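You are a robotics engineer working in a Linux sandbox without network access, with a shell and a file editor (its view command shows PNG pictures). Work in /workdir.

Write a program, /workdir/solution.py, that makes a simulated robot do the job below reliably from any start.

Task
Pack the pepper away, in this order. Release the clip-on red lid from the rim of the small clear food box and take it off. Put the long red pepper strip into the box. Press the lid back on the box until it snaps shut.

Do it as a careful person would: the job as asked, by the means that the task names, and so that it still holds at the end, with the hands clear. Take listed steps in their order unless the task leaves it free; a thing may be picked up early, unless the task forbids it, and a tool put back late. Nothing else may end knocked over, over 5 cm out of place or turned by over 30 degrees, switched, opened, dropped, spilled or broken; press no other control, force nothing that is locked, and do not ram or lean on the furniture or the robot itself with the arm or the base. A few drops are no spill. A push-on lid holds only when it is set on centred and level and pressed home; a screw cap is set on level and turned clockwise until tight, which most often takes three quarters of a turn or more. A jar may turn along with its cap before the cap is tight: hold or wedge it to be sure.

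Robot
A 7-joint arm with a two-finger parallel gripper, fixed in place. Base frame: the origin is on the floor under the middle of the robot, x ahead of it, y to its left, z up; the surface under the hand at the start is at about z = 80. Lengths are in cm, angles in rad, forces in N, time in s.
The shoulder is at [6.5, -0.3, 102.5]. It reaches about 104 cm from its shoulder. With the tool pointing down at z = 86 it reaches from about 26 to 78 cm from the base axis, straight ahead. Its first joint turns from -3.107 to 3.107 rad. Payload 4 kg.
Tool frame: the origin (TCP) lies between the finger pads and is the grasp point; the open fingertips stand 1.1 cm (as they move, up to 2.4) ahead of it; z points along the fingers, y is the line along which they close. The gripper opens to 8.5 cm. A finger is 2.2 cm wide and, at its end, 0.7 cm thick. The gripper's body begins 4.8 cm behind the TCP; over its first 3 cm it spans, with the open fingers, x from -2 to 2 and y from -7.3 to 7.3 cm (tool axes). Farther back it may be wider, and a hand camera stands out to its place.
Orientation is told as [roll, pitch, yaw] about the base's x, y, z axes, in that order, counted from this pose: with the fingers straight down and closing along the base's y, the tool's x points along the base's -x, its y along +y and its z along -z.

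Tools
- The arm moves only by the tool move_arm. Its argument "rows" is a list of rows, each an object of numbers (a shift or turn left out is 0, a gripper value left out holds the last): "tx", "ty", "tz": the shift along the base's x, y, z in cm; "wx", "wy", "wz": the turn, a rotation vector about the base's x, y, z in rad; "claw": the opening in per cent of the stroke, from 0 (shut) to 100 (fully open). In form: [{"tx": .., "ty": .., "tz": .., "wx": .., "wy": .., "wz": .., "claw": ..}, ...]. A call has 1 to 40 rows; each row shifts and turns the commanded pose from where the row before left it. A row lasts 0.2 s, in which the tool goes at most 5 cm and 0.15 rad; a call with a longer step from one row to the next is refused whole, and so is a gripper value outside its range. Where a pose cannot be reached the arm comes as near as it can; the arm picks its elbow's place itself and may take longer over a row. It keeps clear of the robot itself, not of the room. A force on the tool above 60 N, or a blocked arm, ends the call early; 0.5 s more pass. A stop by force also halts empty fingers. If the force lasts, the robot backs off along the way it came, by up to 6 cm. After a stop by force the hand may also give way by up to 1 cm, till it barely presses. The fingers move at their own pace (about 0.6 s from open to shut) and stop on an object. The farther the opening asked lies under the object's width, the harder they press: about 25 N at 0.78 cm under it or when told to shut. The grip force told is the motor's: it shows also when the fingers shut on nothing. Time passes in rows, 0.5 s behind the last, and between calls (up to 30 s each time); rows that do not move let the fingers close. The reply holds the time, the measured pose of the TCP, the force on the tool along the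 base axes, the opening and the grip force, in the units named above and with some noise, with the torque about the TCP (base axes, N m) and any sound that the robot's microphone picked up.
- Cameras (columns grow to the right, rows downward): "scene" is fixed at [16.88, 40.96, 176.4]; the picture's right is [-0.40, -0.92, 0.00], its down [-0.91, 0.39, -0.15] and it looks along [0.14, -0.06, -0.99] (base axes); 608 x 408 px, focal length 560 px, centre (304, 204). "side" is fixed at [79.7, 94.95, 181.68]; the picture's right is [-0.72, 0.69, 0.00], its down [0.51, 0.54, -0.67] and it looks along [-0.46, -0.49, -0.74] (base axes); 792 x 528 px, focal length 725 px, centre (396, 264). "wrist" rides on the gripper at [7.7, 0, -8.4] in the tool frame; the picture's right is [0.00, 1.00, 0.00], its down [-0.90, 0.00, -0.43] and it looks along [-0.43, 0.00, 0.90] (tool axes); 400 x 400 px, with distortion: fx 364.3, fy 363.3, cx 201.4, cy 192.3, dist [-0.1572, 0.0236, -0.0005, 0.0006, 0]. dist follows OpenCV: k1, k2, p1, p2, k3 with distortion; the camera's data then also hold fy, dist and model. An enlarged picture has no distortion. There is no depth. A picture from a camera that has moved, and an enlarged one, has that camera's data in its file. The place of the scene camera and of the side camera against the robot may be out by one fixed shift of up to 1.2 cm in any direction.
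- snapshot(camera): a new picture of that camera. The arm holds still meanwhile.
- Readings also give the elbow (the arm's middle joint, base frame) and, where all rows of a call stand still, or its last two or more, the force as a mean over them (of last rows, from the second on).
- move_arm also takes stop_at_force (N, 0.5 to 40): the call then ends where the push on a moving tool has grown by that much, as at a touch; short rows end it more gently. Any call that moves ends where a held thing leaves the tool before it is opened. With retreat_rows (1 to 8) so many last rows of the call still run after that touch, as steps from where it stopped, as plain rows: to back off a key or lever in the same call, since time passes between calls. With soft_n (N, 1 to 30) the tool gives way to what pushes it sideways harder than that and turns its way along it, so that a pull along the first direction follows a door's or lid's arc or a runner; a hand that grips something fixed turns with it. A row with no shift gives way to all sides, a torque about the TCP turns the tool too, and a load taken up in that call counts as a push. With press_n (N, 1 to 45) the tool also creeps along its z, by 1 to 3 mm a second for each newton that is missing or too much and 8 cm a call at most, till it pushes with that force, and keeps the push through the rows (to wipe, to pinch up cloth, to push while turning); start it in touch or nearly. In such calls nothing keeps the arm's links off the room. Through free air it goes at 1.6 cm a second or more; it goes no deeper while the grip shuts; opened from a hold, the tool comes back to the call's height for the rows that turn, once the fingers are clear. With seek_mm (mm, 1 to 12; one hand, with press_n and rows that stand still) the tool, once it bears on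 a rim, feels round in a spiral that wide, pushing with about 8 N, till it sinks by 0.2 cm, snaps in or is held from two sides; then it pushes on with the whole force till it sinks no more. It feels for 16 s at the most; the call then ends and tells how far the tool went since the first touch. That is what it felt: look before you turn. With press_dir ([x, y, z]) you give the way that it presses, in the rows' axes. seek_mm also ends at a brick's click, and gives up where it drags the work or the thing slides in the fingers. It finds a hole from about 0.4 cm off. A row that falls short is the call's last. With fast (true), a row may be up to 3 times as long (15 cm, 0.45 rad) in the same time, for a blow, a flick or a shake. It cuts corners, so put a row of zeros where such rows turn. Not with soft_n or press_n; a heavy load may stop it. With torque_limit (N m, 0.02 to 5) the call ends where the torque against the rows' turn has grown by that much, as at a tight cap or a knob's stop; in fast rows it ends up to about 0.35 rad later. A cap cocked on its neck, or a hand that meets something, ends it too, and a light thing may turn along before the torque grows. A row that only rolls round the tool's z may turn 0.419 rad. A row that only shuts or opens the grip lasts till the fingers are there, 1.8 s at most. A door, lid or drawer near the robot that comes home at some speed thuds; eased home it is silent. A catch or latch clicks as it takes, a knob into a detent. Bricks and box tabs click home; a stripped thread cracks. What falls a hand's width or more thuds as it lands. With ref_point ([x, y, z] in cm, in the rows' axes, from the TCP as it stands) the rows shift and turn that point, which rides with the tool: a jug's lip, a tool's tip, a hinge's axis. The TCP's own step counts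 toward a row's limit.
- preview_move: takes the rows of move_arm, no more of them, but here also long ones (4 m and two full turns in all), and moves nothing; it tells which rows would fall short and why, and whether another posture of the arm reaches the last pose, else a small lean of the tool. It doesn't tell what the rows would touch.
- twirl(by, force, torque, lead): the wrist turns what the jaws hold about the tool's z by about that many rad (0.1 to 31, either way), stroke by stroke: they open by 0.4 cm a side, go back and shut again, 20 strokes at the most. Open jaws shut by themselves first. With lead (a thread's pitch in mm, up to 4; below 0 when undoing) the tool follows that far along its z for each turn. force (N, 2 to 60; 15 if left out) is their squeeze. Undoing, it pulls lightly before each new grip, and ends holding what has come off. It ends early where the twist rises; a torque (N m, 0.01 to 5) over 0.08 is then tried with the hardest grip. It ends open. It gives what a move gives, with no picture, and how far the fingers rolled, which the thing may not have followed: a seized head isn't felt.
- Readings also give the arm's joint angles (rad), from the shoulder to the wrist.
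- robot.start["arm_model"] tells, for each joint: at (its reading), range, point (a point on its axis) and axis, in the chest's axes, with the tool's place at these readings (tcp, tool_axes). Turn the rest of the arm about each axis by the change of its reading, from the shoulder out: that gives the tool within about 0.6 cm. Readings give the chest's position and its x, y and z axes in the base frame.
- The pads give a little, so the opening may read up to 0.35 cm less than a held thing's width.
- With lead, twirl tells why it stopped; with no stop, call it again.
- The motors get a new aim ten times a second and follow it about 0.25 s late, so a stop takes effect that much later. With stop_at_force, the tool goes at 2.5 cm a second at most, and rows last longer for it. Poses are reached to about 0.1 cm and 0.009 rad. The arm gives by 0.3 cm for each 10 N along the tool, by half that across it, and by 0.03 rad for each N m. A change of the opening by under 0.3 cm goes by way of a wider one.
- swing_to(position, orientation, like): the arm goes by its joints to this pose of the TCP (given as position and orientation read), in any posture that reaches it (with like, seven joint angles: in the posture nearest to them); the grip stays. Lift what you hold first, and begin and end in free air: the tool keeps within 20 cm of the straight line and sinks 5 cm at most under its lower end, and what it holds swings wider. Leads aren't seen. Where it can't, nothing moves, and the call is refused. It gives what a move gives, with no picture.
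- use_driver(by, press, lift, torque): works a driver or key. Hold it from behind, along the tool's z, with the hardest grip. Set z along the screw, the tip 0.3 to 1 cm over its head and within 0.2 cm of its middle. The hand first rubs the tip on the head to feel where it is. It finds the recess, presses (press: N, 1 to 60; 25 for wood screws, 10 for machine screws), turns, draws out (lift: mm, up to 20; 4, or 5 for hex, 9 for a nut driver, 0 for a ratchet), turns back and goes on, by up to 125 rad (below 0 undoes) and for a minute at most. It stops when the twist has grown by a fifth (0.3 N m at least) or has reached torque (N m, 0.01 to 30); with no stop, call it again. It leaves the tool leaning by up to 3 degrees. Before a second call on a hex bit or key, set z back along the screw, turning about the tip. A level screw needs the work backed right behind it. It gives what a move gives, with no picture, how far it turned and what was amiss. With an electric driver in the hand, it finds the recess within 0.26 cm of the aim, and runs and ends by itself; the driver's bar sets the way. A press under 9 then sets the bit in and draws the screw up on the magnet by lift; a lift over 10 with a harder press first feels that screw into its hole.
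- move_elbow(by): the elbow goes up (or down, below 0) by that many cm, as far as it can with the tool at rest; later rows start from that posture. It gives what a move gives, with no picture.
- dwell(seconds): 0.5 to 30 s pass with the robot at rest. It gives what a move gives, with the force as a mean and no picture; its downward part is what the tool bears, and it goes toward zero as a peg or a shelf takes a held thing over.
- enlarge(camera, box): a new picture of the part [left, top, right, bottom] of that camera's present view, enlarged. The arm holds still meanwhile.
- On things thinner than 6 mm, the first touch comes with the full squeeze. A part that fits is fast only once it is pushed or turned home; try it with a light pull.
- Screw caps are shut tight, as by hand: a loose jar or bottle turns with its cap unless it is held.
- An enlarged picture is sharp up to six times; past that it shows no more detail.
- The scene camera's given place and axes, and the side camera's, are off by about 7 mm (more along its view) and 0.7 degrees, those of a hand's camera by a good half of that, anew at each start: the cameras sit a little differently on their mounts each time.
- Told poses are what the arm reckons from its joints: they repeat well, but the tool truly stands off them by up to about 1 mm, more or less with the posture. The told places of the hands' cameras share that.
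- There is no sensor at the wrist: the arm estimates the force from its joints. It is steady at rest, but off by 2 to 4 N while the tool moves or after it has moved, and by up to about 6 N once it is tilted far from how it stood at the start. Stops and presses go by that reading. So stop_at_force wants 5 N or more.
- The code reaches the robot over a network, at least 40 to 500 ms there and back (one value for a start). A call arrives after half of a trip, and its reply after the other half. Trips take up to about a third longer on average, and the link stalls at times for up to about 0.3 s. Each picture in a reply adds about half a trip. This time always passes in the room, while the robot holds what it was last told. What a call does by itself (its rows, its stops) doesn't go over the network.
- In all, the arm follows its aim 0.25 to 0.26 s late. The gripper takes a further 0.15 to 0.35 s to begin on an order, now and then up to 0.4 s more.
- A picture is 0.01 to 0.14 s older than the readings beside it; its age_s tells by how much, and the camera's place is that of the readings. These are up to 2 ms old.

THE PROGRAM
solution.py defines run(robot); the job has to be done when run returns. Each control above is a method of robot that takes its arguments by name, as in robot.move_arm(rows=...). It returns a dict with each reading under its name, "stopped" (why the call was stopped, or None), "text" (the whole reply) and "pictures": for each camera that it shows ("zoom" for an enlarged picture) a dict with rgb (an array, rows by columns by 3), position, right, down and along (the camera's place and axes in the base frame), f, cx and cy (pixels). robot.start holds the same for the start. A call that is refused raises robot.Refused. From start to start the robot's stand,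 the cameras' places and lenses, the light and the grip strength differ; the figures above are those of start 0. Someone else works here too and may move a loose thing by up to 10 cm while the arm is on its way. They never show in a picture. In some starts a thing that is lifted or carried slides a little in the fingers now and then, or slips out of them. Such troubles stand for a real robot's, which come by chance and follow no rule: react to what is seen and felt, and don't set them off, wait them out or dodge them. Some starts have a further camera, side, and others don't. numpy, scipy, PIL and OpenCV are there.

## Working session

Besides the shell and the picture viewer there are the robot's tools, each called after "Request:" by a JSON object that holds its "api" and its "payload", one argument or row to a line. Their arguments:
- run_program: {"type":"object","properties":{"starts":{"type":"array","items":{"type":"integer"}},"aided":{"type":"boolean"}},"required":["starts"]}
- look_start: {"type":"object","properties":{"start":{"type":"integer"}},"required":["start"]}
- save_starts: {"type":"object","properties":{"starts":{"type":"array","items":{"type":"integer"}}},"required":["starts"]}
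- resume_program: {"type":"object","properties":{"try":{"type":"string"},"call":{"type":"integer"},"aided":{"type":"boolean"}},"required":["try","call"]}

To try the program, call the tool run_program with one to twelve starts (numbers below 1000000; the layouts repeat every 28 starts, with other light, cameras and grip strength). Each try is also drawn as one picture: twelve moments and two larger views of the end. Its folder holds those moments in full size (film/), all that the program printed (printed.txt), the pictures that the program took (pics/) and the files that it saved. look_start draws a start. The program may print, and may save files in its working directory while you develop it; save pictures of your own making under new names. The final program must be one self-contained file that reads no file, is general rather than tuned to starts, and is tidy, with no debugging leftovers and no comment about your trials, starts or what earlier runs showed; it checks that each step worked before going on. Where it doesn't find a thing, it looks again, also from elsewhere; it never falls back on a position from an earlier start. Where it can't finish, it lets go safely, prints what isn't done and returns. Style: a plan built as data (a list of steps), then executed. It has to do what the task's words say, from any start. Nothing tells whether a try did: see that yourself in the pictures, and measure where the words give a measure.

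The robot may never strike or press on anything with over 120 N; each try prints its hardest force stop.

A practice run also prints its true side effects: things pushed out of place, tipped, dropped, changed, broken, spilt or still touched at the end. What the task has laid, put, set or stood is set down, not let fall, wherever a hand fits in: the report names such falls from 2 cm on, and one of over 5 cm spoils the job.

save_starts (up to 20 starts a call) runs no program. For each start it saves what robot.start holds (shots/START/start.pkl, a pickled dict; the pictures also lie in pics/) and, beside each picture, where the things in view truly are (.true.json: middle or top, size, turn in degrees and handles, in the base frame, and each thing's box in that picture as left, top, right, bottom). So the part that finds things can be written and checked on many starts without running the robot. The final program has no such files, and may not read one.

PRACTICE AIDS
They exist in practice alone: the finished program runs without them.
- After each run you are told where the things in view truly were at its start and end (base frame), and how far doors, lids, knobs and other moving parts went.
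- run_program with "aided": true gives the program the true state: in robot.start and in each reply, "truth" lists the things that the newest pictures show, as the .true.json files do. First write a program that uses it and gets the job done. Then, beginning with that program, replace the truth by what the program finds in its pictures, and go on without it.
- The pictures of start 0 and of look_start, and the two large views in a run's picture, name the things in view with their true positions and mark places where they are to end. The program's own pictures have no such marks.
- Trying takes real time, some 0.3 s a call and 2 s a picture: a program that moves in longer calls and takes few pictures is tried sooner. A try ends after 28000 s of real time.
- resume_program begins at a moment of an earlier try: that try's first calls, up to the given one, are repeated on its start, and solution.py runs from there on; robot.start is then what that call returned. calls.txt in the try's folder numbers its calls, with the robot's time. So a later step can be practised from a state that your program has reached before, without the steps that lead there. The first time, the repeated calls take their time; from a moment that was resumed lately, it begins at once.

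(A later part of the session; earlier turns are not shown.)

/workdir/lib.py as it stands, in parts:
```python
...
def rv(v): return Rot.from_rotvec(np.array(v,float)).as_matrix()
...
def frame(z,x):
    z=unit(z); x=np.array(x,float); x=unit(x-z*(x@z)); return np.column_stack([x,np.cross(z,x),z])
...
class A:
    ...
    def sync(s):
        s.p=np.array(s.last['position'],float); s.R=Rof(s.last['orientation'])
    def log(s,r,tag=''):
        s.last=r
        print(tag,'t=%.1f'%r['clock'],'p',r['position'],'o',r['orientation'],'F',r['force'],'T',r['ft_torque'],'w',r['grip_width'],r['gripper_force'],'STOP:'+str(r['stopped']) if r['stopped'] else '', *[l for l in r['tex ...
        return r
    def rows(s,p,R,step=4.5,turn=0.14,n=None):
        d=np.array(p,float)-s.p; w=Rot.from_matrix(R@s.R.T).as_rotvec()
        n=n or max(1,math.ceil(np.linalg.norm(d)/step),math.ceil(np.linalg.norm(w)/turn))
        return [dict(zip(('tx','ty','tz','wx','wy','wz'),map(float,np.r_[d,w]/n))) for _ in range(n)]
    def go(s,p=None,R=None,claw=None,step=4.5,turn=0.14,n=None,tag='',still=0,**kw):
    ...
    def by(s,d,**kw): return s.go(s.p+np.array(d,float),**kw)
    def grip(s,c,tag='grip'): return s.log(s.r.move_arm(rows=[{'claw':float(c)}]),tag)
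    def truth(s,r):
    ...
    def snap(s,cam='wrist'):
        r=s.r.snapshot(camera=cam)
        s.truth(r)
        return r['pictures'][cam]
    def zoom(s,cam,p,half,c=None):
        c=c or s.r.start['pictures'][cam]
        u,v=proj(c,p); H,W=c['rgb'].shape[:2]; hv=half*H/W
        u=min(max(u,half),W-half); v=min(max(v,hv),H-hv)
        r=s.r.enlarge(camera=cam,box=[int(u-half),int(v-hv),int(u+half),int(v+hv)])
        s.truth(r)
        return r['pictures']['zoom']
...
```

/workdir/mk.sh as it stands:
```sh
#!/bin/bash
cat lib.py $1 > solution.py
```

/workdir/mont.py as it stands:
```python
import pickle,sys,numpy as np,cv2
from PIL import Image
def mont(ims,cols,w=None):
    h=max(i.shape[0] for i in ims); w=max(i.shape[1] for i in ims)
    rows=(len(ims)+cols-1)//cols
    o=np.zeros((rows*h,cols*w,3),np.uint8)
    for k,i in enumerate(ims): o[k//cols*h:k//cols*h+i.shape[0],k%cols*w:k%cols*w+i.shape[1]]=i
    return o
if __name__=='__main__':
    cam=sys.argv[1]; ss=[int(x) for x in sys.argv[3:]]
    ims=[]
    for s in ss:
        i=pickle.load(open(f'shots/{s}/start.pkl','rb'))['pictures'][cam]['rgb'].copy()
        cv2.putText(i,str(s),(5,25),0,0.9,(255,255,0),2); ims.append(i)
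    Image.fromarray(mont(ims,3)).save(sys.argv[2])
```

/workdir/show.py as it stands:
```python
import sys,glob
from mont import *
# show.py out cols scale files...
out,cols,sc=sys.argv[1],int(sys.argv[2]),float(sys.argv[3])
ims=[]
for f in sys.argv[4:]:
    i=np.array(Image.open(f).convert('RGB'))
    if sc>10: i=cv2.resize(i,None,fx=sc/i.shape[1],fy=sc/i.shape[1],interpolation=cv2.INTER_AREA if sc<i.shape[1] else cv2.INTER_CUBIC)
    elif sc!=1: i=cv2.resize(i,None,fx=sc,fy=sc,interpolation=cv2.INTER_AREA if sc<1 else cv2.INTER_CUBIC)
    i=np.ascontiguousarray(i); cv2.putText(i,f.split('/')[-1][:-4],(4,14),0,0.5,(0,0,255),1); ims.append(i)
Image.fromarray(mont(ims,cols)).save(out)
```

Request:
{"api": "run_program", "payload": {
  "starts": [3],
  "aided": true
}}

```text
start 3: the program ran to its end; ended at 22 s after 16 calls; force stops 0; side effects: none; picture: runs/005_start3/film.png
truly, at the start (base frame, cm): food box middle [44.0, 27.0, 83.0], turned -90.0 degrees; pepper strip middle [63.1, 1.0, 81.2], turned -90.0 degrees; kitchen timer dial middle [57.5, -32.5, 84.8], turned to 0.0 degrees (shut 0.0, open 355.0); carrot piece middle [63.0, -11.0, 81.8], turned -90.0 degrees; kitchen timer middle [57.5, -32.5, 81.7], turned -80.0 degrees; chopping board middle [68.0, -4.9, 80.2], turned -90.0 degrees
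truly, at the end (base frame, cm): food box middle [44.0, 27.0, 83.0], turned -90.0 degrees; pepper strip middle [63.1, 1.0, 81.2], turned -90.0 degrees; lid middle [44.0, 27.0, 85.9], turned -90.0 degrees; utensil drawer middle [46.3, 11.6, 70.2], slid to 0.0 (shut 0.0, open 33.0); minced chicken middle [63.4, 25.2, 82.0]; mince cup middle [65.7, 23.4, 83.8], turned -72.0 degrees; chicken morsel middle [66.7, 28.2, 82.1]; chopping board middle [68.0, -4.9, 80.2], turned -90.0 degrees; carrot piece middle [63.0, -11.0, 81.8], turned -90.0 degrees; starch cup middle [78.8, 23.6, 83.8], turned -99.0 degrees; stove knob middle [70.3, 42.0, 84.0], turned to 0.0 degrees (shut 0.0, open 170.0); gas can lever middle [71.2, 48.7, 85.4], slid to 0.0 (shut 0.0, open 2.4)
truly, parts that move: kitchen timer dial turns from 0 (shut) to 355 (open) degrees: 0 at the start, 0 to 0 on the way, 0 at the end; utensil drawer slides from 0 (shut) to 330 (open) mm: 0 at the start, 0 to 0 on the way, 0 at the end; stove knob turns from 0 (shut) to 170 (open) degrees: 0 at the start, 0 to 0 on the way, 0 at the end; gas can lever slides from 0 (shut) to 24 (open) mm: 0 at the start, 0 to 0 on the way, 0 at the end; gas can cover turns from 0 (shut) to 108 (open) degrees: -0 at the start, -0 to -0 on the way, -0 at the end
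 0.09] w 0.0 32.2 
 t=4.9 p [43.97, 26.95, 90.52] o [-0.004, 0.0, 1.568] F [1.9, 0.7, 0.6] T [0.01, 0.36, 0.08] w 0.0 32.7 
touch t=7.8 p [43.94, 26.99, 88.87] o [-0.004, 0.0, 1.568] F [0.8, -1.0, 1.2] T [0.27, 0.24, 0.19] w 0.0 30.8 STOP:stopped in row 11: the force on the tool changed by as much as was asked; the commanded pose now lies on the row's line, as far along as the tool got stopped in row 11: the force on the tool changed by as much as was asked; the commanded pose now lies on the row's line, as far along as the tool got
 t=9.3 p [43.97, 27.02, 90.44] o [0.003, -0.002, 1.576] F [-0.1, -0.5, -1.4] T [0.21, -0.17, -0.02] w 0.0 32.6 
 t=10.1 p [39.95, 27.03, 90.36] o [0.002, -0.003, 1.576] F [-0.1, -1.3, -0.1] T [0.43, 0.17, -0.1] w 0.0 32.4 
touch t=12.4 p [39.94, 27.03, 89.23] o [0.005, -0.002, 1.576] F [-1.0, -0.6, 0.3] T [0.06, 0.01, 0.03] w 0.0 32.4 STOP:stopped in row 8: the force on the tool changed by as much as was asked; the commanded pose now lies on the row's line, as far along as the tool got stopped in row 8: the force on the tool changed by as much as was asked; the commanded pose now lies on the row's line, as far along as the tool got
 t=13.2 p [40.13, 27.04, 90.51] o [-0.004, 0.0, 1.567] F [-1.3, 0.5, 0.5] T [-0.01, -0.45, 0.07] w 0.0 32.0 
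 t=14.2 p [44.03, 21.47, 90.47] o [-0.002, 0.0, 1.569] F [-1.7, -0.6, -0.3] T [0.11, -0.28, 0.06] w 0.0 32.3 
touch t=16.9 p [44.06, 21.5, 88.87] o [-0.003, 0.002, 1.568] F [0.4, -0.7, 1.9] T [0.06, 0.19, -0.03] w 0.0 30.6 STOP:stopped in row 11: the force on the tool changed by as much as was asked; the commanded pose now lies on the row's line, as far along as the tool got stopped in row 11: the force on the tool changed by as much as was asked; the commanded pose now lies on the row's line, as far along as the tool got
 t=17.7 p [43.99, 21.53, 90.51] o [-0.005, 0.002, 1.568] F [-1.2, -0.4, -0.7] T [0.02, -0.2, 0.13] w 0.0 32.3 
 t=18.9 p [43.97, 11.95, 100.02] o [-0.002, -0.003, 1.569] F [1.2, 0.5, -0.6] T [-0.17, 0.2, -0.02] w 6.4 0.1 
 t=20.9 p [44.01, 12.02, 99.98] o [0.0, -0.96, 1.574] F [0.5, -1.2, 2.6] T [-0.21, -0.06, 0.29] w 6.4 0.0 
 t=21.9 p [44.03, 14.06, 91.97] o [0.003, -0.963, 1.574] F [1.0, -4.5, 3.1] T [-0.04, 0.17, 0.38] w 6.4 0.0 
       food box [44.0, 27.0, 83.0] y-90.0 t0  | lid [44.0, 27.0, 85.9] y-90.0 t0 
       food box [44.0, 27.0, 83.0] y-90.0 t0  | lid [44.0, 27.0, 85.9] y-90.0 t0 
       food box [44.0, 27.0, 83.0] y-90.0 t0  | lid [44.0, 27.0, 85.9] y-90.0 t0
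```

```bash
cd /workdir; cat > last.sh <<'E'
#!/bin/bash
# last.sh cols width [n last pics] [dir]
d=${4:-$(ls -d runs/* | tail -1)}
python3 show.py v/a.png $1 $2 $(ls $d/pics/*.png | grep -v '/000_' | tail -n ${3:-100})
echo $d
E
chmod +x last.sh; ./last.sh 3 600; cat runs/005_start3/calls.txt | cut -c1-150 | tail -5
```

```text
runs/005_start3
12 20.9 s move_arm
13 21.9 s move_arm
14 22.0 s snapshot
15 22.1 s enlarge
16 22.3 s enlarge
```

View /workdir/v/a.png

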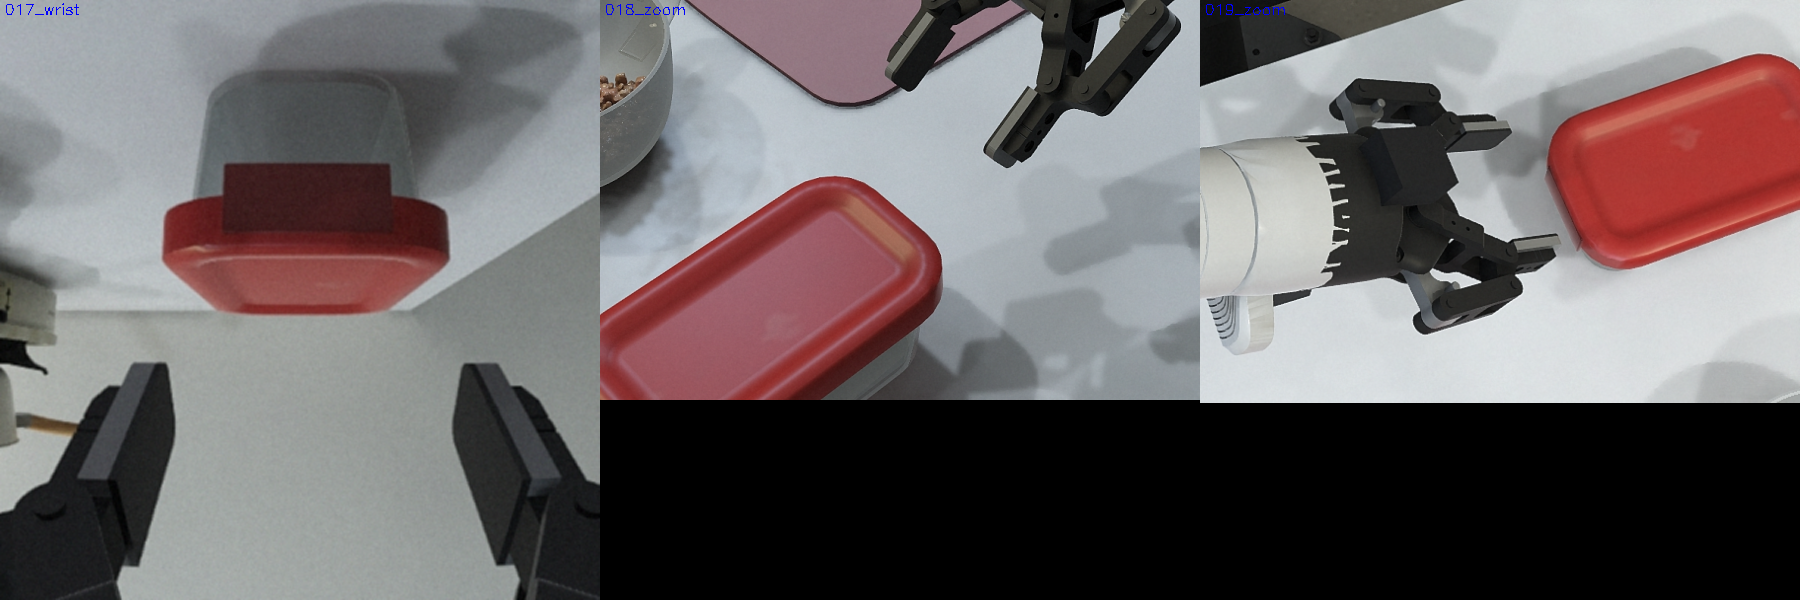

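```bash
cd /workdir; python3 - <<'E'
s=open('lib.py').read()
s=s.replace("'STOP:'+str(r['stopped']) if r['stopped'] else ''","'STOP' if r['stopped'] else ''").replace("*[l for l in","*[l[:110] for l in")
s=s.replace("    def grip(","""    def swing(s,piv,w,turn=0.05,tag='swing',**kw):
        w=np.array(w,float); piv=np.array(piv,float); n=max(1,math.ceil(np.linalg.norm(w)/turn)); rows=[]; p=s.p
        for i in range(n):
            q=piv+rv(w/n)@(p-piv); rows.append(dict(zip(('tx','ty','tz','wx','wy','wz'),map(float,np.r_[q-p,w/n])))); p=q
        r=s.log(s.r.move_arm(rows=rows,**kw),tag)
        if r['stopped'] or 'soft_n' in kw: s.sync()
        else: s.p,s.R=p,rv(w)@s.R
        return r
    def grip(""")
open('lib.py','w').write(s)
E
cat > e3.py <<'E'
def run(robot):
    a=A(robot)
    th=math.radians(50)
    R=frame([0,math.sin(th),-math.cos(th)],[0,0,-1])
    a.go([44,13,88],R)
    a.go([44,27-10.3,85.0],R,step=0.5)
    a.snap()
    a.grip(0)
    a.snap()
    for i in range(4):
        a.swing([44,18.4,86.15],[-0.2,0,0])
        a.snap(); a.zoom('scene',[44,22,86],70)
E
./mk.sh e3.py
```

```text
(no output)
```

Request:
{"api": "resume_program", "payload": {
  "try": "005_start3",
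  "call": 13,
  "aided": true
}}

```text
start 3: the program crashed; ended at 29 s after 7 calls; force stops 0; side effects: food box/cap is still touched; picture: runs/006_start3/film.png
truly, at the start (base frame, cm): food box middle [44.0, 27.0, 83.0], turned -90.0 degrees; pepper strip middle [63.1, 1.0, 81.2], turned -90.0 degrees; kitchen timer dial middle [57.5, -32.5, 84.8], turned to 0.0 degrees (shut 0.0, open 355.0); carrot piece middle [63.0, -11.0, 81.8], turned -90.0 degrees; kitchen timer middle [57.5, -32.5, 81.7], turned -80.0 degrees; chopping board middle [68.0, -4.9, 80.2], turned -90.0 degrees
truly, at the end (base frame, cm): food box middle [44.0, 26.7, 83.0], turned -90.0 degrees; pepper strip middle [63.1, 1.0, 81.2], turned -90.0 degrees; lid middle [44.0, 26.7, 85.9], turned -90.0 degrees; utensil drawer middle [46.3, 11.6, 70.2], slid to 0.0 (shut 0.0, open 33.0); minced chicken middle [63.4, 25.2, 82.0]; mince cup middle [65.7, 23.4, 83.8], turned -72.0 degrees; chicken morsel middle [66.7, 28.2, 82.1]; chopping board middle [68.0, -4.9, 80.2], turned -90.0 degrees; carrot piece middle [63.0, -11.0, 81.8], turned -90.0 degrees; starch cup middle [78.8, 23.6, 83.8], turned -99.0 degrees; stove knob middle [70.3, 42.0, 84.0], turned to 0.0 degrees (shut 0.0, open 170.0); gas can lever middle [71.2, 48.7, 85.4], slid to 0.0 (shut 0.0, open 2.4)
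truly, parts that move: kitchen timer dial turns from 0 (shut) to 355 (open) degrees: 0 at the start, 0 to 0 on the way, 0 at the end; utensil drawer slides from 0 (shut) to 330 (open) mm: 0 at the start, 0 to 0 on the way, 0 at the end; stove knob turns from 0 (shut) to 170 (open) degrees: 0 at the start, 0 to 0 on the way, 0 at the end; gas can lever slides from 0 (shut) to 24 (open) mm: 0 at the start, 0 to 0 on the way, 0 at the end; gas can cover turns from 0 (shut) to 108 (open) degrees: -0 at the start, -0 to -0 on the way, -0 at the end
 t=22.7 p [44.02, 12.95, 88.0] o [-0.007, -0.874, 1.574] F [-0.6, -1.1, 1.6] T [-0.02, -0.01, 0.15] w 6.4 0.1 
 t=25.3 p [44.0, 16.69, 85.0] o [-0.007, -0.871, 1.574] F [1.3, -2.0, 2.6] T [-0.23, 0.07, 0.23] w 6.4 0.1 
       food box [44.0, 27.0, 83.0] y-90.0 t0  | lid [44.0, 27.0, 85.9] y-90.0 t0 
grip t=27.3 p [44.0, 16.67, 85.0] o [-0.007, -0.871, 1.574] F [1.4, -1.4, 2.8] T [-0.28, 0.1, 0.29] w 5.02 40.3  mean force: [1.43, -1.56, 2.84]
       food box [44.0, 27.0, 83.0] y-90.0 t0  | lid [44.0, 27.0, 85.9] y-90.0 t0 
swing t=28.9 p [44.02, 16.47, 85.38] o [-0.005, -0.677, 1.567] F [-0.1, -1.0, 2.4] T [0.41, 0.07, 0.33] w 5.02 40.9 
       food box [44.0, 26.7, 83.0] y-90.0 t0  | lid [44.0, 26.7, 85.9] y-90.0 t0 
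Traceback (most recent call last):
  File "solution.py", line 88, in run
    a.snap(); a.zoom('scene',[44,22,86],70)
              ~~~~~~^^^^^^^^^^^^^^^^^^^^^^^
  File "solution.py", line 62, in zoom
    c=c or s.r.start['pictures'][cam]
           ~~~~~~~~~~~~~~~~~~~~~^^^^^
KeyError: 'scene'
```

```bash
cd /workdir; python3 - <<'E'
s=open('lib.py').read()
s=s.replace("c=c or s.r.start['pictures'][cam]","s.C=getattr(s,'C',dict(s.r.start['pictures']))\n        if c is None:\n            if cam not in s.C: s.C[cam]=s.r.snapshot(camera=cam)['pictures'][cam]\n            c=s.C[cam]")
open('lib.py','w').write(s)
E
./mk.sh e3.py
```

```text
(no output)
```

Request:
{"api": "resume_program", "payload": {
  "try": "005_start3",
  "call": 13,
  "aided": true
}}

```text
start 3: the program ran to its end; ended at 34 s after 18 calls; force stops 0; side effects: food box/cap is still touched; picture: runs/007_start3/film.png
truly, at the start (base frame, cm): food box middle [44.0, 27.0, 83.0], turned -90.0 degrees; pepper strip middle [63.1, 1.0, 81.2], turned -90.0 degrees; kitchen timer dial middle [57.5, -32.5, 84.8], turned to 0.0 degrees (shut 0.0, open 355.0); carrot piece middle [63.0, -11.0, 81.8], turned -90.0 degrees; kitchen timer middle [57.5, -32.5, 81.7], turned -80.0 degrees; chopping board middle [68.0, -4.9, 80.2], turned -90.0 degrees
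truly, at the end (base frame, cm): food box middle [44.0, 25.7, 83.2], turned -90.0 degrees; pepper strip middle [63.1, 1.0, 81.2], turned -90.0 degrees; lid middle [44.0, 25.8, 86.1], turned -90.0 degrees; utensil drawer middle [46.3, 11.6, 70.2], slid to 0.0 (shut 0.0, open 33.0); minced chicken middle [63.4, 25.2, 82.0]; mince cup middle [65.7, 23.4, 83.8], turned -72.0 degrees; chicken morsel middle [66.7, 28.2, 82.1]; chopping board middle [68.0, -4.9, 80.2], turned -90.0 degrees; carrot piece middle [63.0, -11.0, 81.8], turned -90.0 degrees; starch cup middle [78.8, 23.6, 83.8], turned -99.0 degrees; stove knob middle [70.3, 42.0, 84.0], turned to 0.0 degrees (shut 0.0, open 170.0); gas can lever middle [71.2, 48.7, 85.4], slid to 0.0 (shut 0.0, open 2.4)
truly, parts that move: kitchen timer dial turns from 0 (shut) to 355 (open) degrees: 0 at the start, 0 to 0 on the way, 0 at the end; utensil drawer slides from 0 (shut) to 330 (open) mm: 0 at the start, 0 to 0 on the way, 0 at the end; stove knob turns from 0 (shut) to 170 (open) degrees: 0 at the start, 0 to 0 on the way, 0 at the end; gas can lever slides from 0 (shut) to 24 (open) mm: 0 at the start, 0 to 0 on the way, 0 at the end
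 t=22.7 p [44.02, 12.95, 88.0] o [-0.007, -0.874, 1.574] F [-0.6, -1.1, 1.6] T [-0.02, -0.01, 0.15] w 6.4 0.1 
 t=25.3 p [44.0, 16.69, 85.0] o [-0.007, -0.871, 1.574] F [1.3, -2.0, 2.6] T [-0.23, 0.07, 0.23] w 6.4 0.1 
       food box [44.0, 27.0, 83.0] y-90.0 t0  | lid [44.0, 27.0, 85.9] y-90.0 t0 
grip t=27.3 p [44.0, 16.67, 85.0] o [-0.007, -0.871, 1.574] F [1.4, -1.3, 3.0] T [-0.31, 0.1, 0.29] w 5.02 40.3  mean force: [1.43, -1.57, 2.84]
       food box [44.0, 27.0, 83.0] y-90.0 t0  | lid [44.0, 27.0, 85.9] y-90.0 t0 
swing t=28.9 p [43.95, 16.46, 85.38] o [-0.004, -0.672, 1.564] F [0.1, -1.4, 2.2] T [0.43, 0.07, 0.32] w 5.02 40.9 
       food box [44.0, 26.7, 83.0] y-91.0 t0  | lid [44.0, 26.7, 85.9] y-91.0 t0 
       food box [44.0, 26.7, 83.0] y-90.0 t0  | lid [44.0, 26.7, 85.9] y-90.0 t0 
swing t=30.7 p [44.01, 16.35, 85.82] o [-0.004, -0.473, 1.569] F [0.4, -1.0, 0.2] T [0.49, -0.28, 0.06] w 5.02 40.7 
       food box [44.0, 26.4, 83.1] y-90.0 t0  | lid [44.0, 26.4, 86.0] y-90.0 t0 
       food box [44.0, 26.4, 83.1] y-90.0 t0  | lid [44.0, 26.4, 86.0] y-90.0 t0 
swing t=32.5 p [43.98, 16.3, 86.21] o [-0.003, -0.279, 1.569] F [0.3, -1.5, 2.5] T [0.4, -0.01, -0.06] w 5.02 40.3 
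       food box [44.0, 26.0, 83.1] y-90.0 t1  | lid [44.0, 26.1, 86.0] y-90.0 t1 
       food box [44.0, 26.0, 83.1] y-90.0 t1  | lid [44.0, 26.1, 86.0] y-90.0 t1 
swing t=34.2 p [44.07, 16.37, 86.6] o [-0.003, -0.08, 1.567] F [0.1, -0.4, 1.5] T [0.27, 0.03, 0.02] w 5.02 40.5 
       food box [44.0, 25.7, 83.2] y-90.0 t1  | lid [44.0, 25.8, 86.1] y-90.0 t1 
       food box [44.0, 25.7, 83.2] y-90.0 t1  | lid [44.0, 25.8, 86.1] y-90.0 t1
```

```bash
cd /workdir; ./last.sh 4 450
```

```text
runs/007_start3
```

View /workdir/v/a.png

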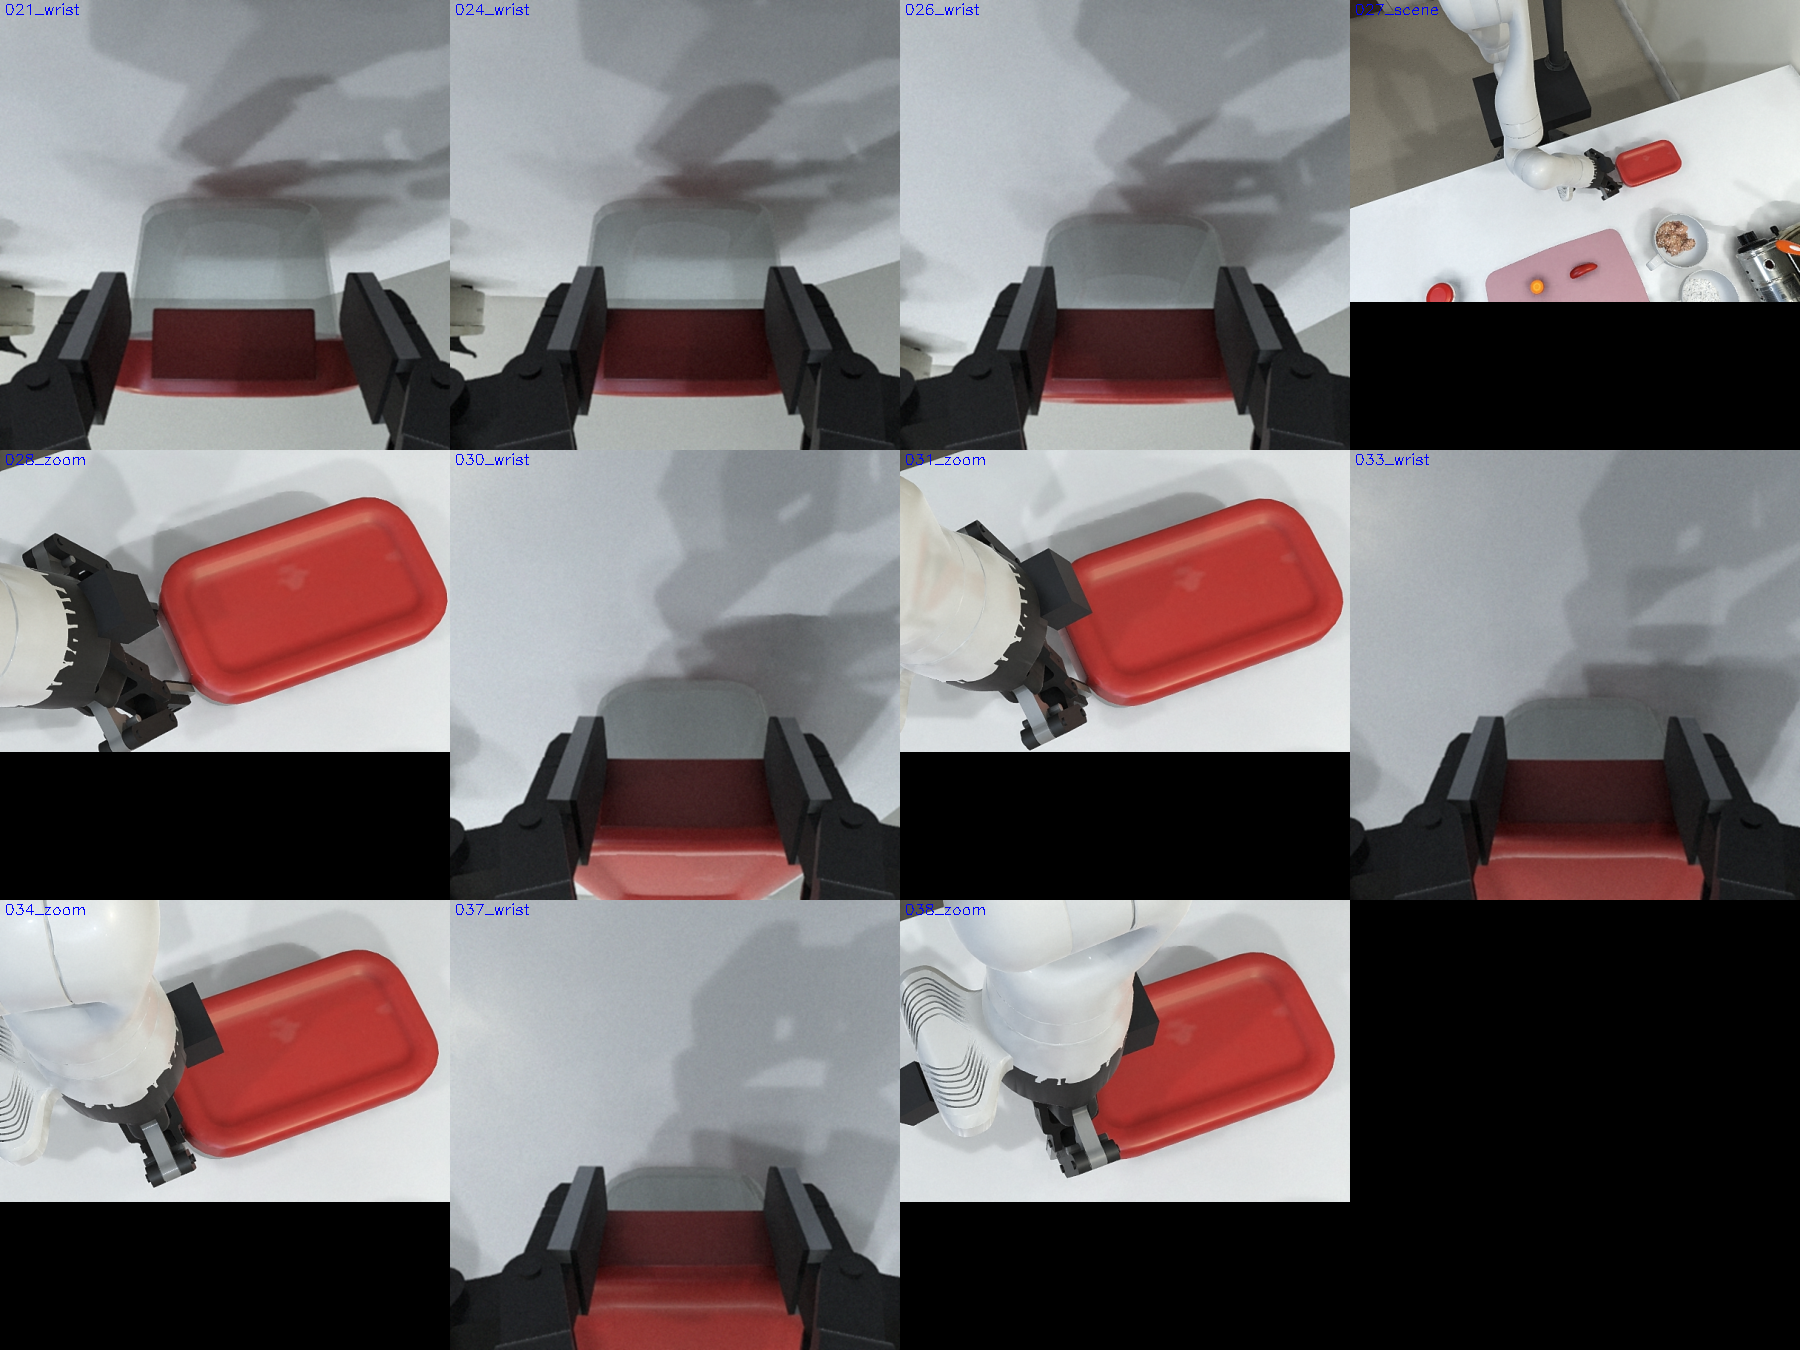

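```bash
cd /workdir; cat > e4.py <<'E'
def run(robot):
    a=A(robot)
    a.log(robot.dwell(seconds=1),'dwell')
    for i in range(6):
        a.by([0,0,1.0],step=0.25,still=3)
        a.zoom('side',[44,25,85],150)
E
./mk.sh e4.py; cat runs/007_start3/calls.txt | sed -n 13,20p
```

```text
13 21.9 s move_arm
14 22.7 s move_arm
15 25.3 s move_arm
16 25.4 s snapshot
17 27.3 s move_arm
18 27.4 s snapshot
19 28.9 s move_arm
20 29.0 s snapshot
```

Request:
{"api": "resume_program", "payload": {
  "try": "007_start3",
  "call": 17,
  "aided": true
}}

```text
start 3: the program ran to its end; ended at 42 s after 14 calls; force stops 0; side effects: food box was pushed out of place; food box/cap is still touched; picture: runs/008_start3/film.png
truly, at the start (base frame, cm): food box middle [44.0, 27.0, 83.0], turned -90.0 degrees; pepper strip middle [63.1, 1.0, 81.2], turned -90.0 degrees; kitchen timer dial middle [57.5, -32.5, 84.8], turned to 0.0 degrees (shut 0.0, open 355.0); carrot piece middle [63.0, -11.0, 81.8], turned -90.0 degrees; kitchen timer middle [57.5, -32.5, 81.7], turned -80.0 degrees; chopping board middle [68.0, -4.9, 80.2], turned -90.0 degrees
truly, at the end (base frame, cm): food box middle [43.9, 27.0, 89.0], turned -90.0 degrees; pepper strip middle [63.1, 1.0, 81.2], turned -90.0 degrees; lid middle [43.9, 27.0, 91.9], turned -90.0 degrees; utensil drawer middle [46.3, 11.6, 70.2], slid to 0.0 (shut 0.0, open 33.0); minced chicken middle [63.4, 25.2, 82.0]; mince cup middle [65.7, 23.4, 83.8], turned -72.0 degrees; chicken morsel middle [66.7, 28.2, 82.1]; chopping board middle [68.0, -4.9, 80.2], turned -90.0 degrees; carrot piece middle [63.0, -11.0, 81.8], turned -90.0 degrees; starch cup middle [78.8, 23.6, 83.8], turned -99.0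 degrees; stove knob middle [70.3, 42.0, 84.0], turned to 0.0 degrees (shut 0.0, open 170.0); gas can lever middle [71.2, 48.7, 85.4], slid to 0.0 (shut 0.0, open 2.4)
truly, parts that move: kitchen timer dial turns from 0 (shut) to 355 (open) degrees: 0 at the start, 0 to 0 on the way, 0 at the end; utensil drawer slides from 0 (shut) to 330 (open) mm: 0 at the start, 0 to 0 on the way, 0 at the end; stove knob turns from 0 (shut) to 170 (open) degrees: 0 at the start, 0 to 0 on the way, 0 at the end; gas can lever slides from 0 (shut) to 24 (open) mm: 0 at the start, 0 to 0 on the way, 0 at the end
dwell t=28.9 p [44.0, 16.68, 85.01] o [-0.007, -0.871, 1.575] F [1.4, -1.6, 2.7] T [-0.26, 0.09, 0.3] w 5.02 40.4  mean force: [1.41, -1.52, 2.88]
 t=30.9 p [44.0, 16.67, 86.03] o [-0.009, -0.867, 1.574] F [-0.1, -1.3, -0.5] T [0.1, -0.14, 0.05] w 5.02 41.2  mean force: [-0.19, -1.44, -0.18]
       food box [44.0, 27.0, 84.0] y-90.0 t0  | lid [44.0, 27.0, 86.9] y-90.0 t0 
 t=33.2 p [43.98, 16.67, 87.02] o [-0.007, -0.867, 1.574] F [0.3, -1.7, 0.8] T [0.0, -0.09, 0.01] w 5.02 40.5  mean force: [0.36, -1.28, 0.89]
       food box [43.9, 27.0, 85.0] y-90.0 t0  | lid [43.9, 27.0, 87.9] y-90.0 t0 
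 t=35.4 p [43.98, 16.67, 88.01] o [-0.007, -0.867, 1.574] F [1.4, -0.3, 0.2] T [-0.24, 0.06, 0.2] w 5.02 40.9  mean force: [0.93, -0.56, 0.5]
       food box [44.0, 27.0, 86.0] y-90.0 t0  | lid [44.0, 27.0, 88.9] y-90.0 t0 
 t=37.5 p [43.96, 16.68, 89.02] o [-0.007, -0.867, 1.574] F [0.0, -1.1, -1.3] T [-0.01, -0.03, 0.16] w 5.02 40.6  mean force: [0.5, -1.2, -1.34]
       food box [43.9, 27.0, 87.0] y-90.0 t0  | lid [43.9, 27.0, 89.9] y-90.0 t0 
 t=39.6 p [43.97, 16.66, 90.02] o [-0.007, -0.867, 1.574] F [0.0, -2.3, -0.2] T [0.12, 0.14, 0.15] w 5.02 40.4  mean force: [-0.17, -2.14, -0.43]
       food box [44.0, 27.0, 88.0] y-90.0 t0  | lid [44.0, 27.0, 90.9] y-90.0 t0 
 t=41.8 p [43.97, 16.68, 91.03] o [-0.007, -0.867, 1.574] F [0.7, -0.4, 0.3] T [-0.29, 0.06, 0.01] w 5.02 41.1  mean force: [0.53, -0.71, 0.43]
       food box [44.0, 27.0, 89.0] y-90.0 t0  | lid [44.0, 27.0, 91.9] y-90.0 t0
```

```bash
cd /workdir; ./last.sh 3 500 6
```

```text
runs/008_start3
```

View /workdir/v/a.png

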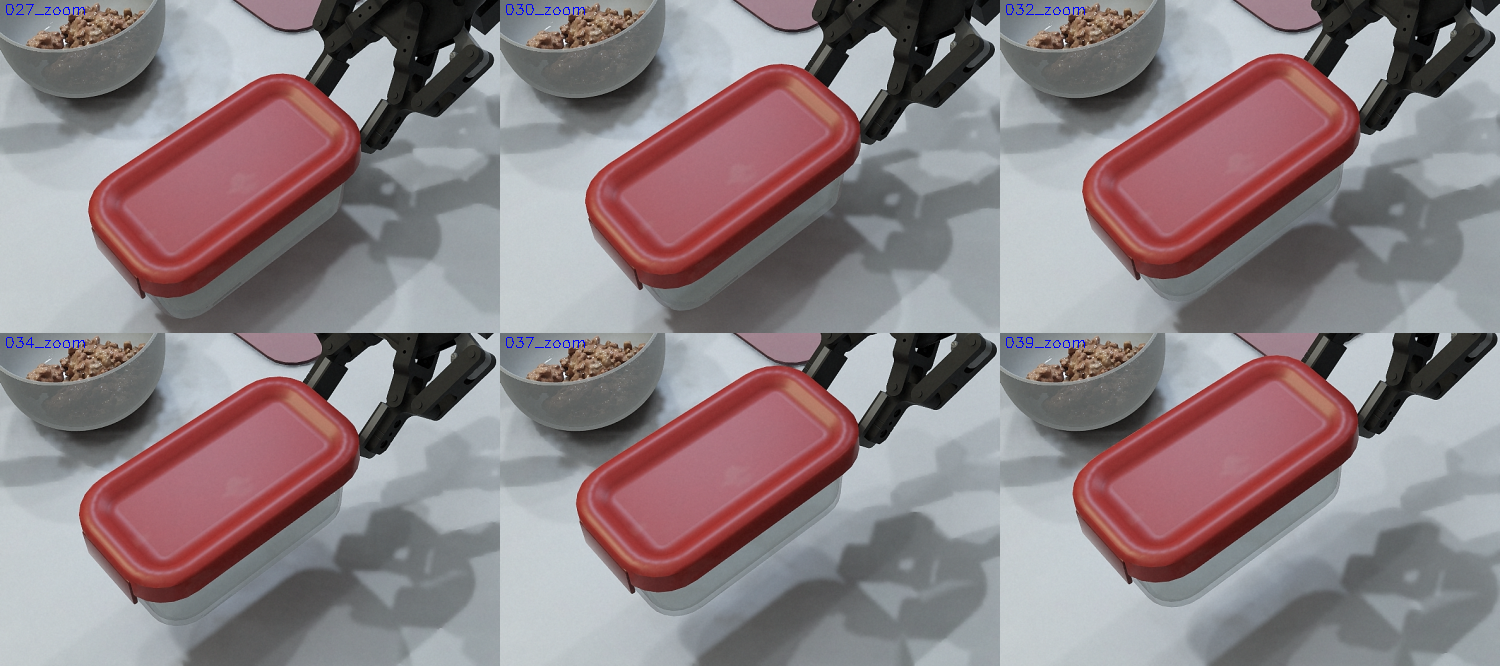

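```bash
cd /workdir; cat > e5.py <<'E'
def run(robot):
    a=A(robot)
    P0=np.array([44,27,89.]); off=a.R.T@(P0-a.p); offF=a.R.T@(np.array([44,35.6,91])-a.p); offN=a.R.T@(np.array([44,18.4,91])-a.p)
    a.go([44,12,108],step=2)
    R1=a.R.copy()
    for w in ([0,0.75,0],[0,1.3,0],[0,1.9,0]):
        a.go([44,10,108],rv(w)@R1,turn=0.08)
        a.zoom('side',a.p+a.R@off,130)
        a.zoom('side',a.p+a.R@offF,66)
        a.zoom('side',a.p+a.R@offN,66)
E
./mk.sh e5.py; tail -2 runs/008_start3/calls.txt
```

```text
30 41.8 s move_arm
31 41.9 s enlarge
```

Request:
{"api": "resume_program", "payload": {
  "try": "008_start3",
  "call": 31,
  "aided": true
}}

```text
start 3: the program ran to its end; ended at 53 s after 14 calls; force stops 0; side effects: food box tipped; food box was pushed out of place; food box/cap is still touched; picture: runs/009_start3/film.png
truly, at the start (base frame, cm): food box middle [44.0, 27.0, 83.0], turned -90.0 degrees; pepper strip middle [63.1, 1.0, 81.2], turned -90.0 degrees; kitchen timer dial middle [57.5, -32.5, 84.8], turned to 0.0 degrees (shut 0.0, open 355.0); carrot piece middle [63.0, -11.0, 81.8], turned -90.0 degrees; kitchen timer middle [57.5, -32.5, 81.7], turned -80.0 degrees; chopping board middle [68.0, -4.9, 80.2], turned -90.0 degrees
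truly, at the end (base frame, cm): food box middle [42.1, 20.3, 108.5], turned -89.0 degrees; pepper strip middle [63.1, 1.0, 81.2], turned -90.0 degrees; lid middle [44.8, 20.3, 107.6], turned -89.0 degrees; mince cup middle [65.7, 23.4, 83.8], turned -72.0 degrees; minced chicken middle [63.4, 25.2, 82.0]; utensil drawer middle [46.3, 11.6, 70.2], slid to 0.0 (shut 0.0, open 33.0); carrot piece middle [63.0, -11.0, 81.8], turned -90.0 degrees; chicken morsel middle [66.7, 28.2, 82.1]; chopping board middle [68.0, -4.9, 80.2], turned -90.0 degrees
truly, parts that move: kitchen timer dial turns from 0 (shut) to 355 (open) degrees: 0 at the start, 0 to 0 on the way, 0 at the end; utensil drawer slides from 0 (shut) to 330 (open) mm: 0 at the start, 0 to 0 on the way, 0 at the end; stove knob turns from 0 (shut) to 170 (open) degrees: 0 at the start, 0 to 0 on the way, 0 at the end; gas can lever slides from 0 (shut) to 24 (open) mm: 0 at the start, 0 to 0 on the way, 0 at the end
 t=44.4 p [44.03, 11.98, 108.04] o [-0.005, -0.867, 1.572] F [-0.2, 0.0, 0.8] T [-0.37, 0.0, 0.18] w 5.02 40.4 
 t=47.0 p [44.04, 10.01, 108.01] o [0.958, -0.59, 0.894] F [0.6, 0.4, 1.7] T [-0.41, -0.13, 0.2] w 5.02 41.2 
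       food box [42.7, 20.3, 106.5] y-90.0 t43  | lid [44.7, 20.4, 108.6] y-90.0 t43 
       food box [42.7, 20.3, 106.5] y-90.0 t43  | lid [44.7, 20.4, 108.6] y-90.0 t43 
       food box [42.7, 20.4, 106.5] y-90.0 t43  | lid [44.7, 20.4, 108.6] y-90.0 t43 
 t=49.6 p [43.99, 9.98, 107.98] o [1.389, -0.204, 0.721] F [-0.1, 0.7, 0.9] T [-0.32, -0.26, 0.46] w 5.02 40.5 
       food box [42.1, 20.3, 107.4] y-90.0 t75  | lid [44.9, 20.3, 108.1] y-90.0 t75 
       food box [42.1, 20.3, 107.3] y-90.0 t75  | lid [44.9, 20.3, 108.1] y-90.0 t75 
       food box [42.1, 20.3, 107.3] y-90.0 t75  | lid [44.9, 20.3, 108.1] y-90.0 t75 
 t=52.2 p [43.96, 9.97, 108.03] o [1.785, 0.25, 0.731] F [-0.2, 0.5, 0.8] T [-0.37, -0.18, 0.33] w 5.02 40.5 
       food box [42.1, 20.3, 108.6] y-89.0 t109  | lid [44.8, 20.3, 107.6] y-89.0 t109 
       food box [42.1, 20.3, 108.5] y-89.0 t109  | lid [44.8, 20.3, 107.6] y-89.0 t109 
       food box [42.1, 20.3, 108.5] y-89.0 t109  | lid [44.8, 20.3, 107.6] y-89.0 t109
```

```bash
cd /workdir; ./last.sh 3 600 9
```

```text
runs/009_start3
```

View /workdir/v/a.png

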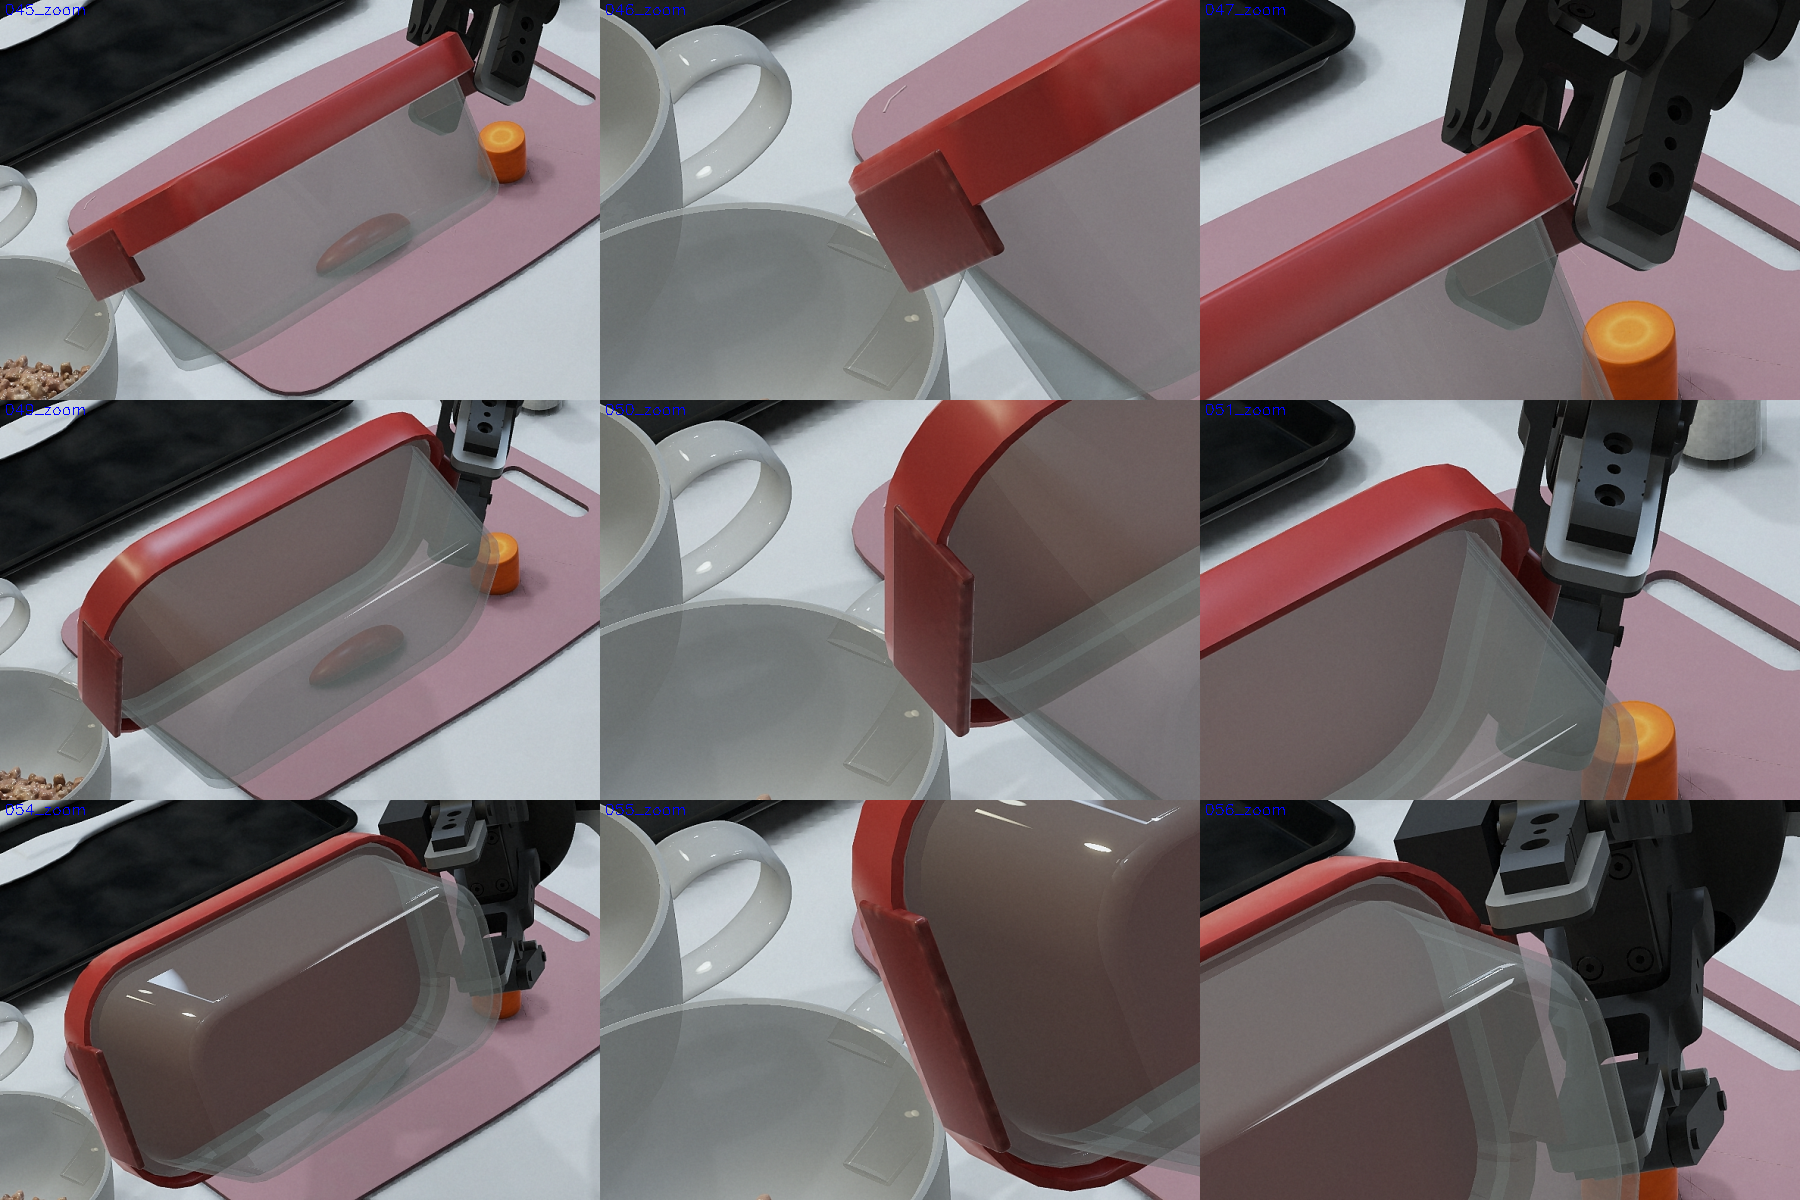

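```bash
cd /workdir; cat > e6.py <<'E'
def run(robot):
    a=A(robot)
    th=math.radians(70)
    R=frame([0,math.sin(th),-math.cos(th)],[1,0,0])
    a.go([44,11,97],claw=52)
    a.go([44,11,97],R)
    a.go([44,13,87.6],R,step=2)
    a.snap()
    a.go([44,27-9.66,86.03],R,step=0.5)
    a.snap(); a.zoom('scene',[44,22,86],70)
    a.grip(0)
    a.snap(); 
    for i in range(4):
        a.swing([44,18.9,85.3],[-0.12,0,0],turn=0.02)
        a.snap()
    a.zoom('scene',[44,22,86],70)
E
./mk.sh e6.py
```

```text
(no output)
```

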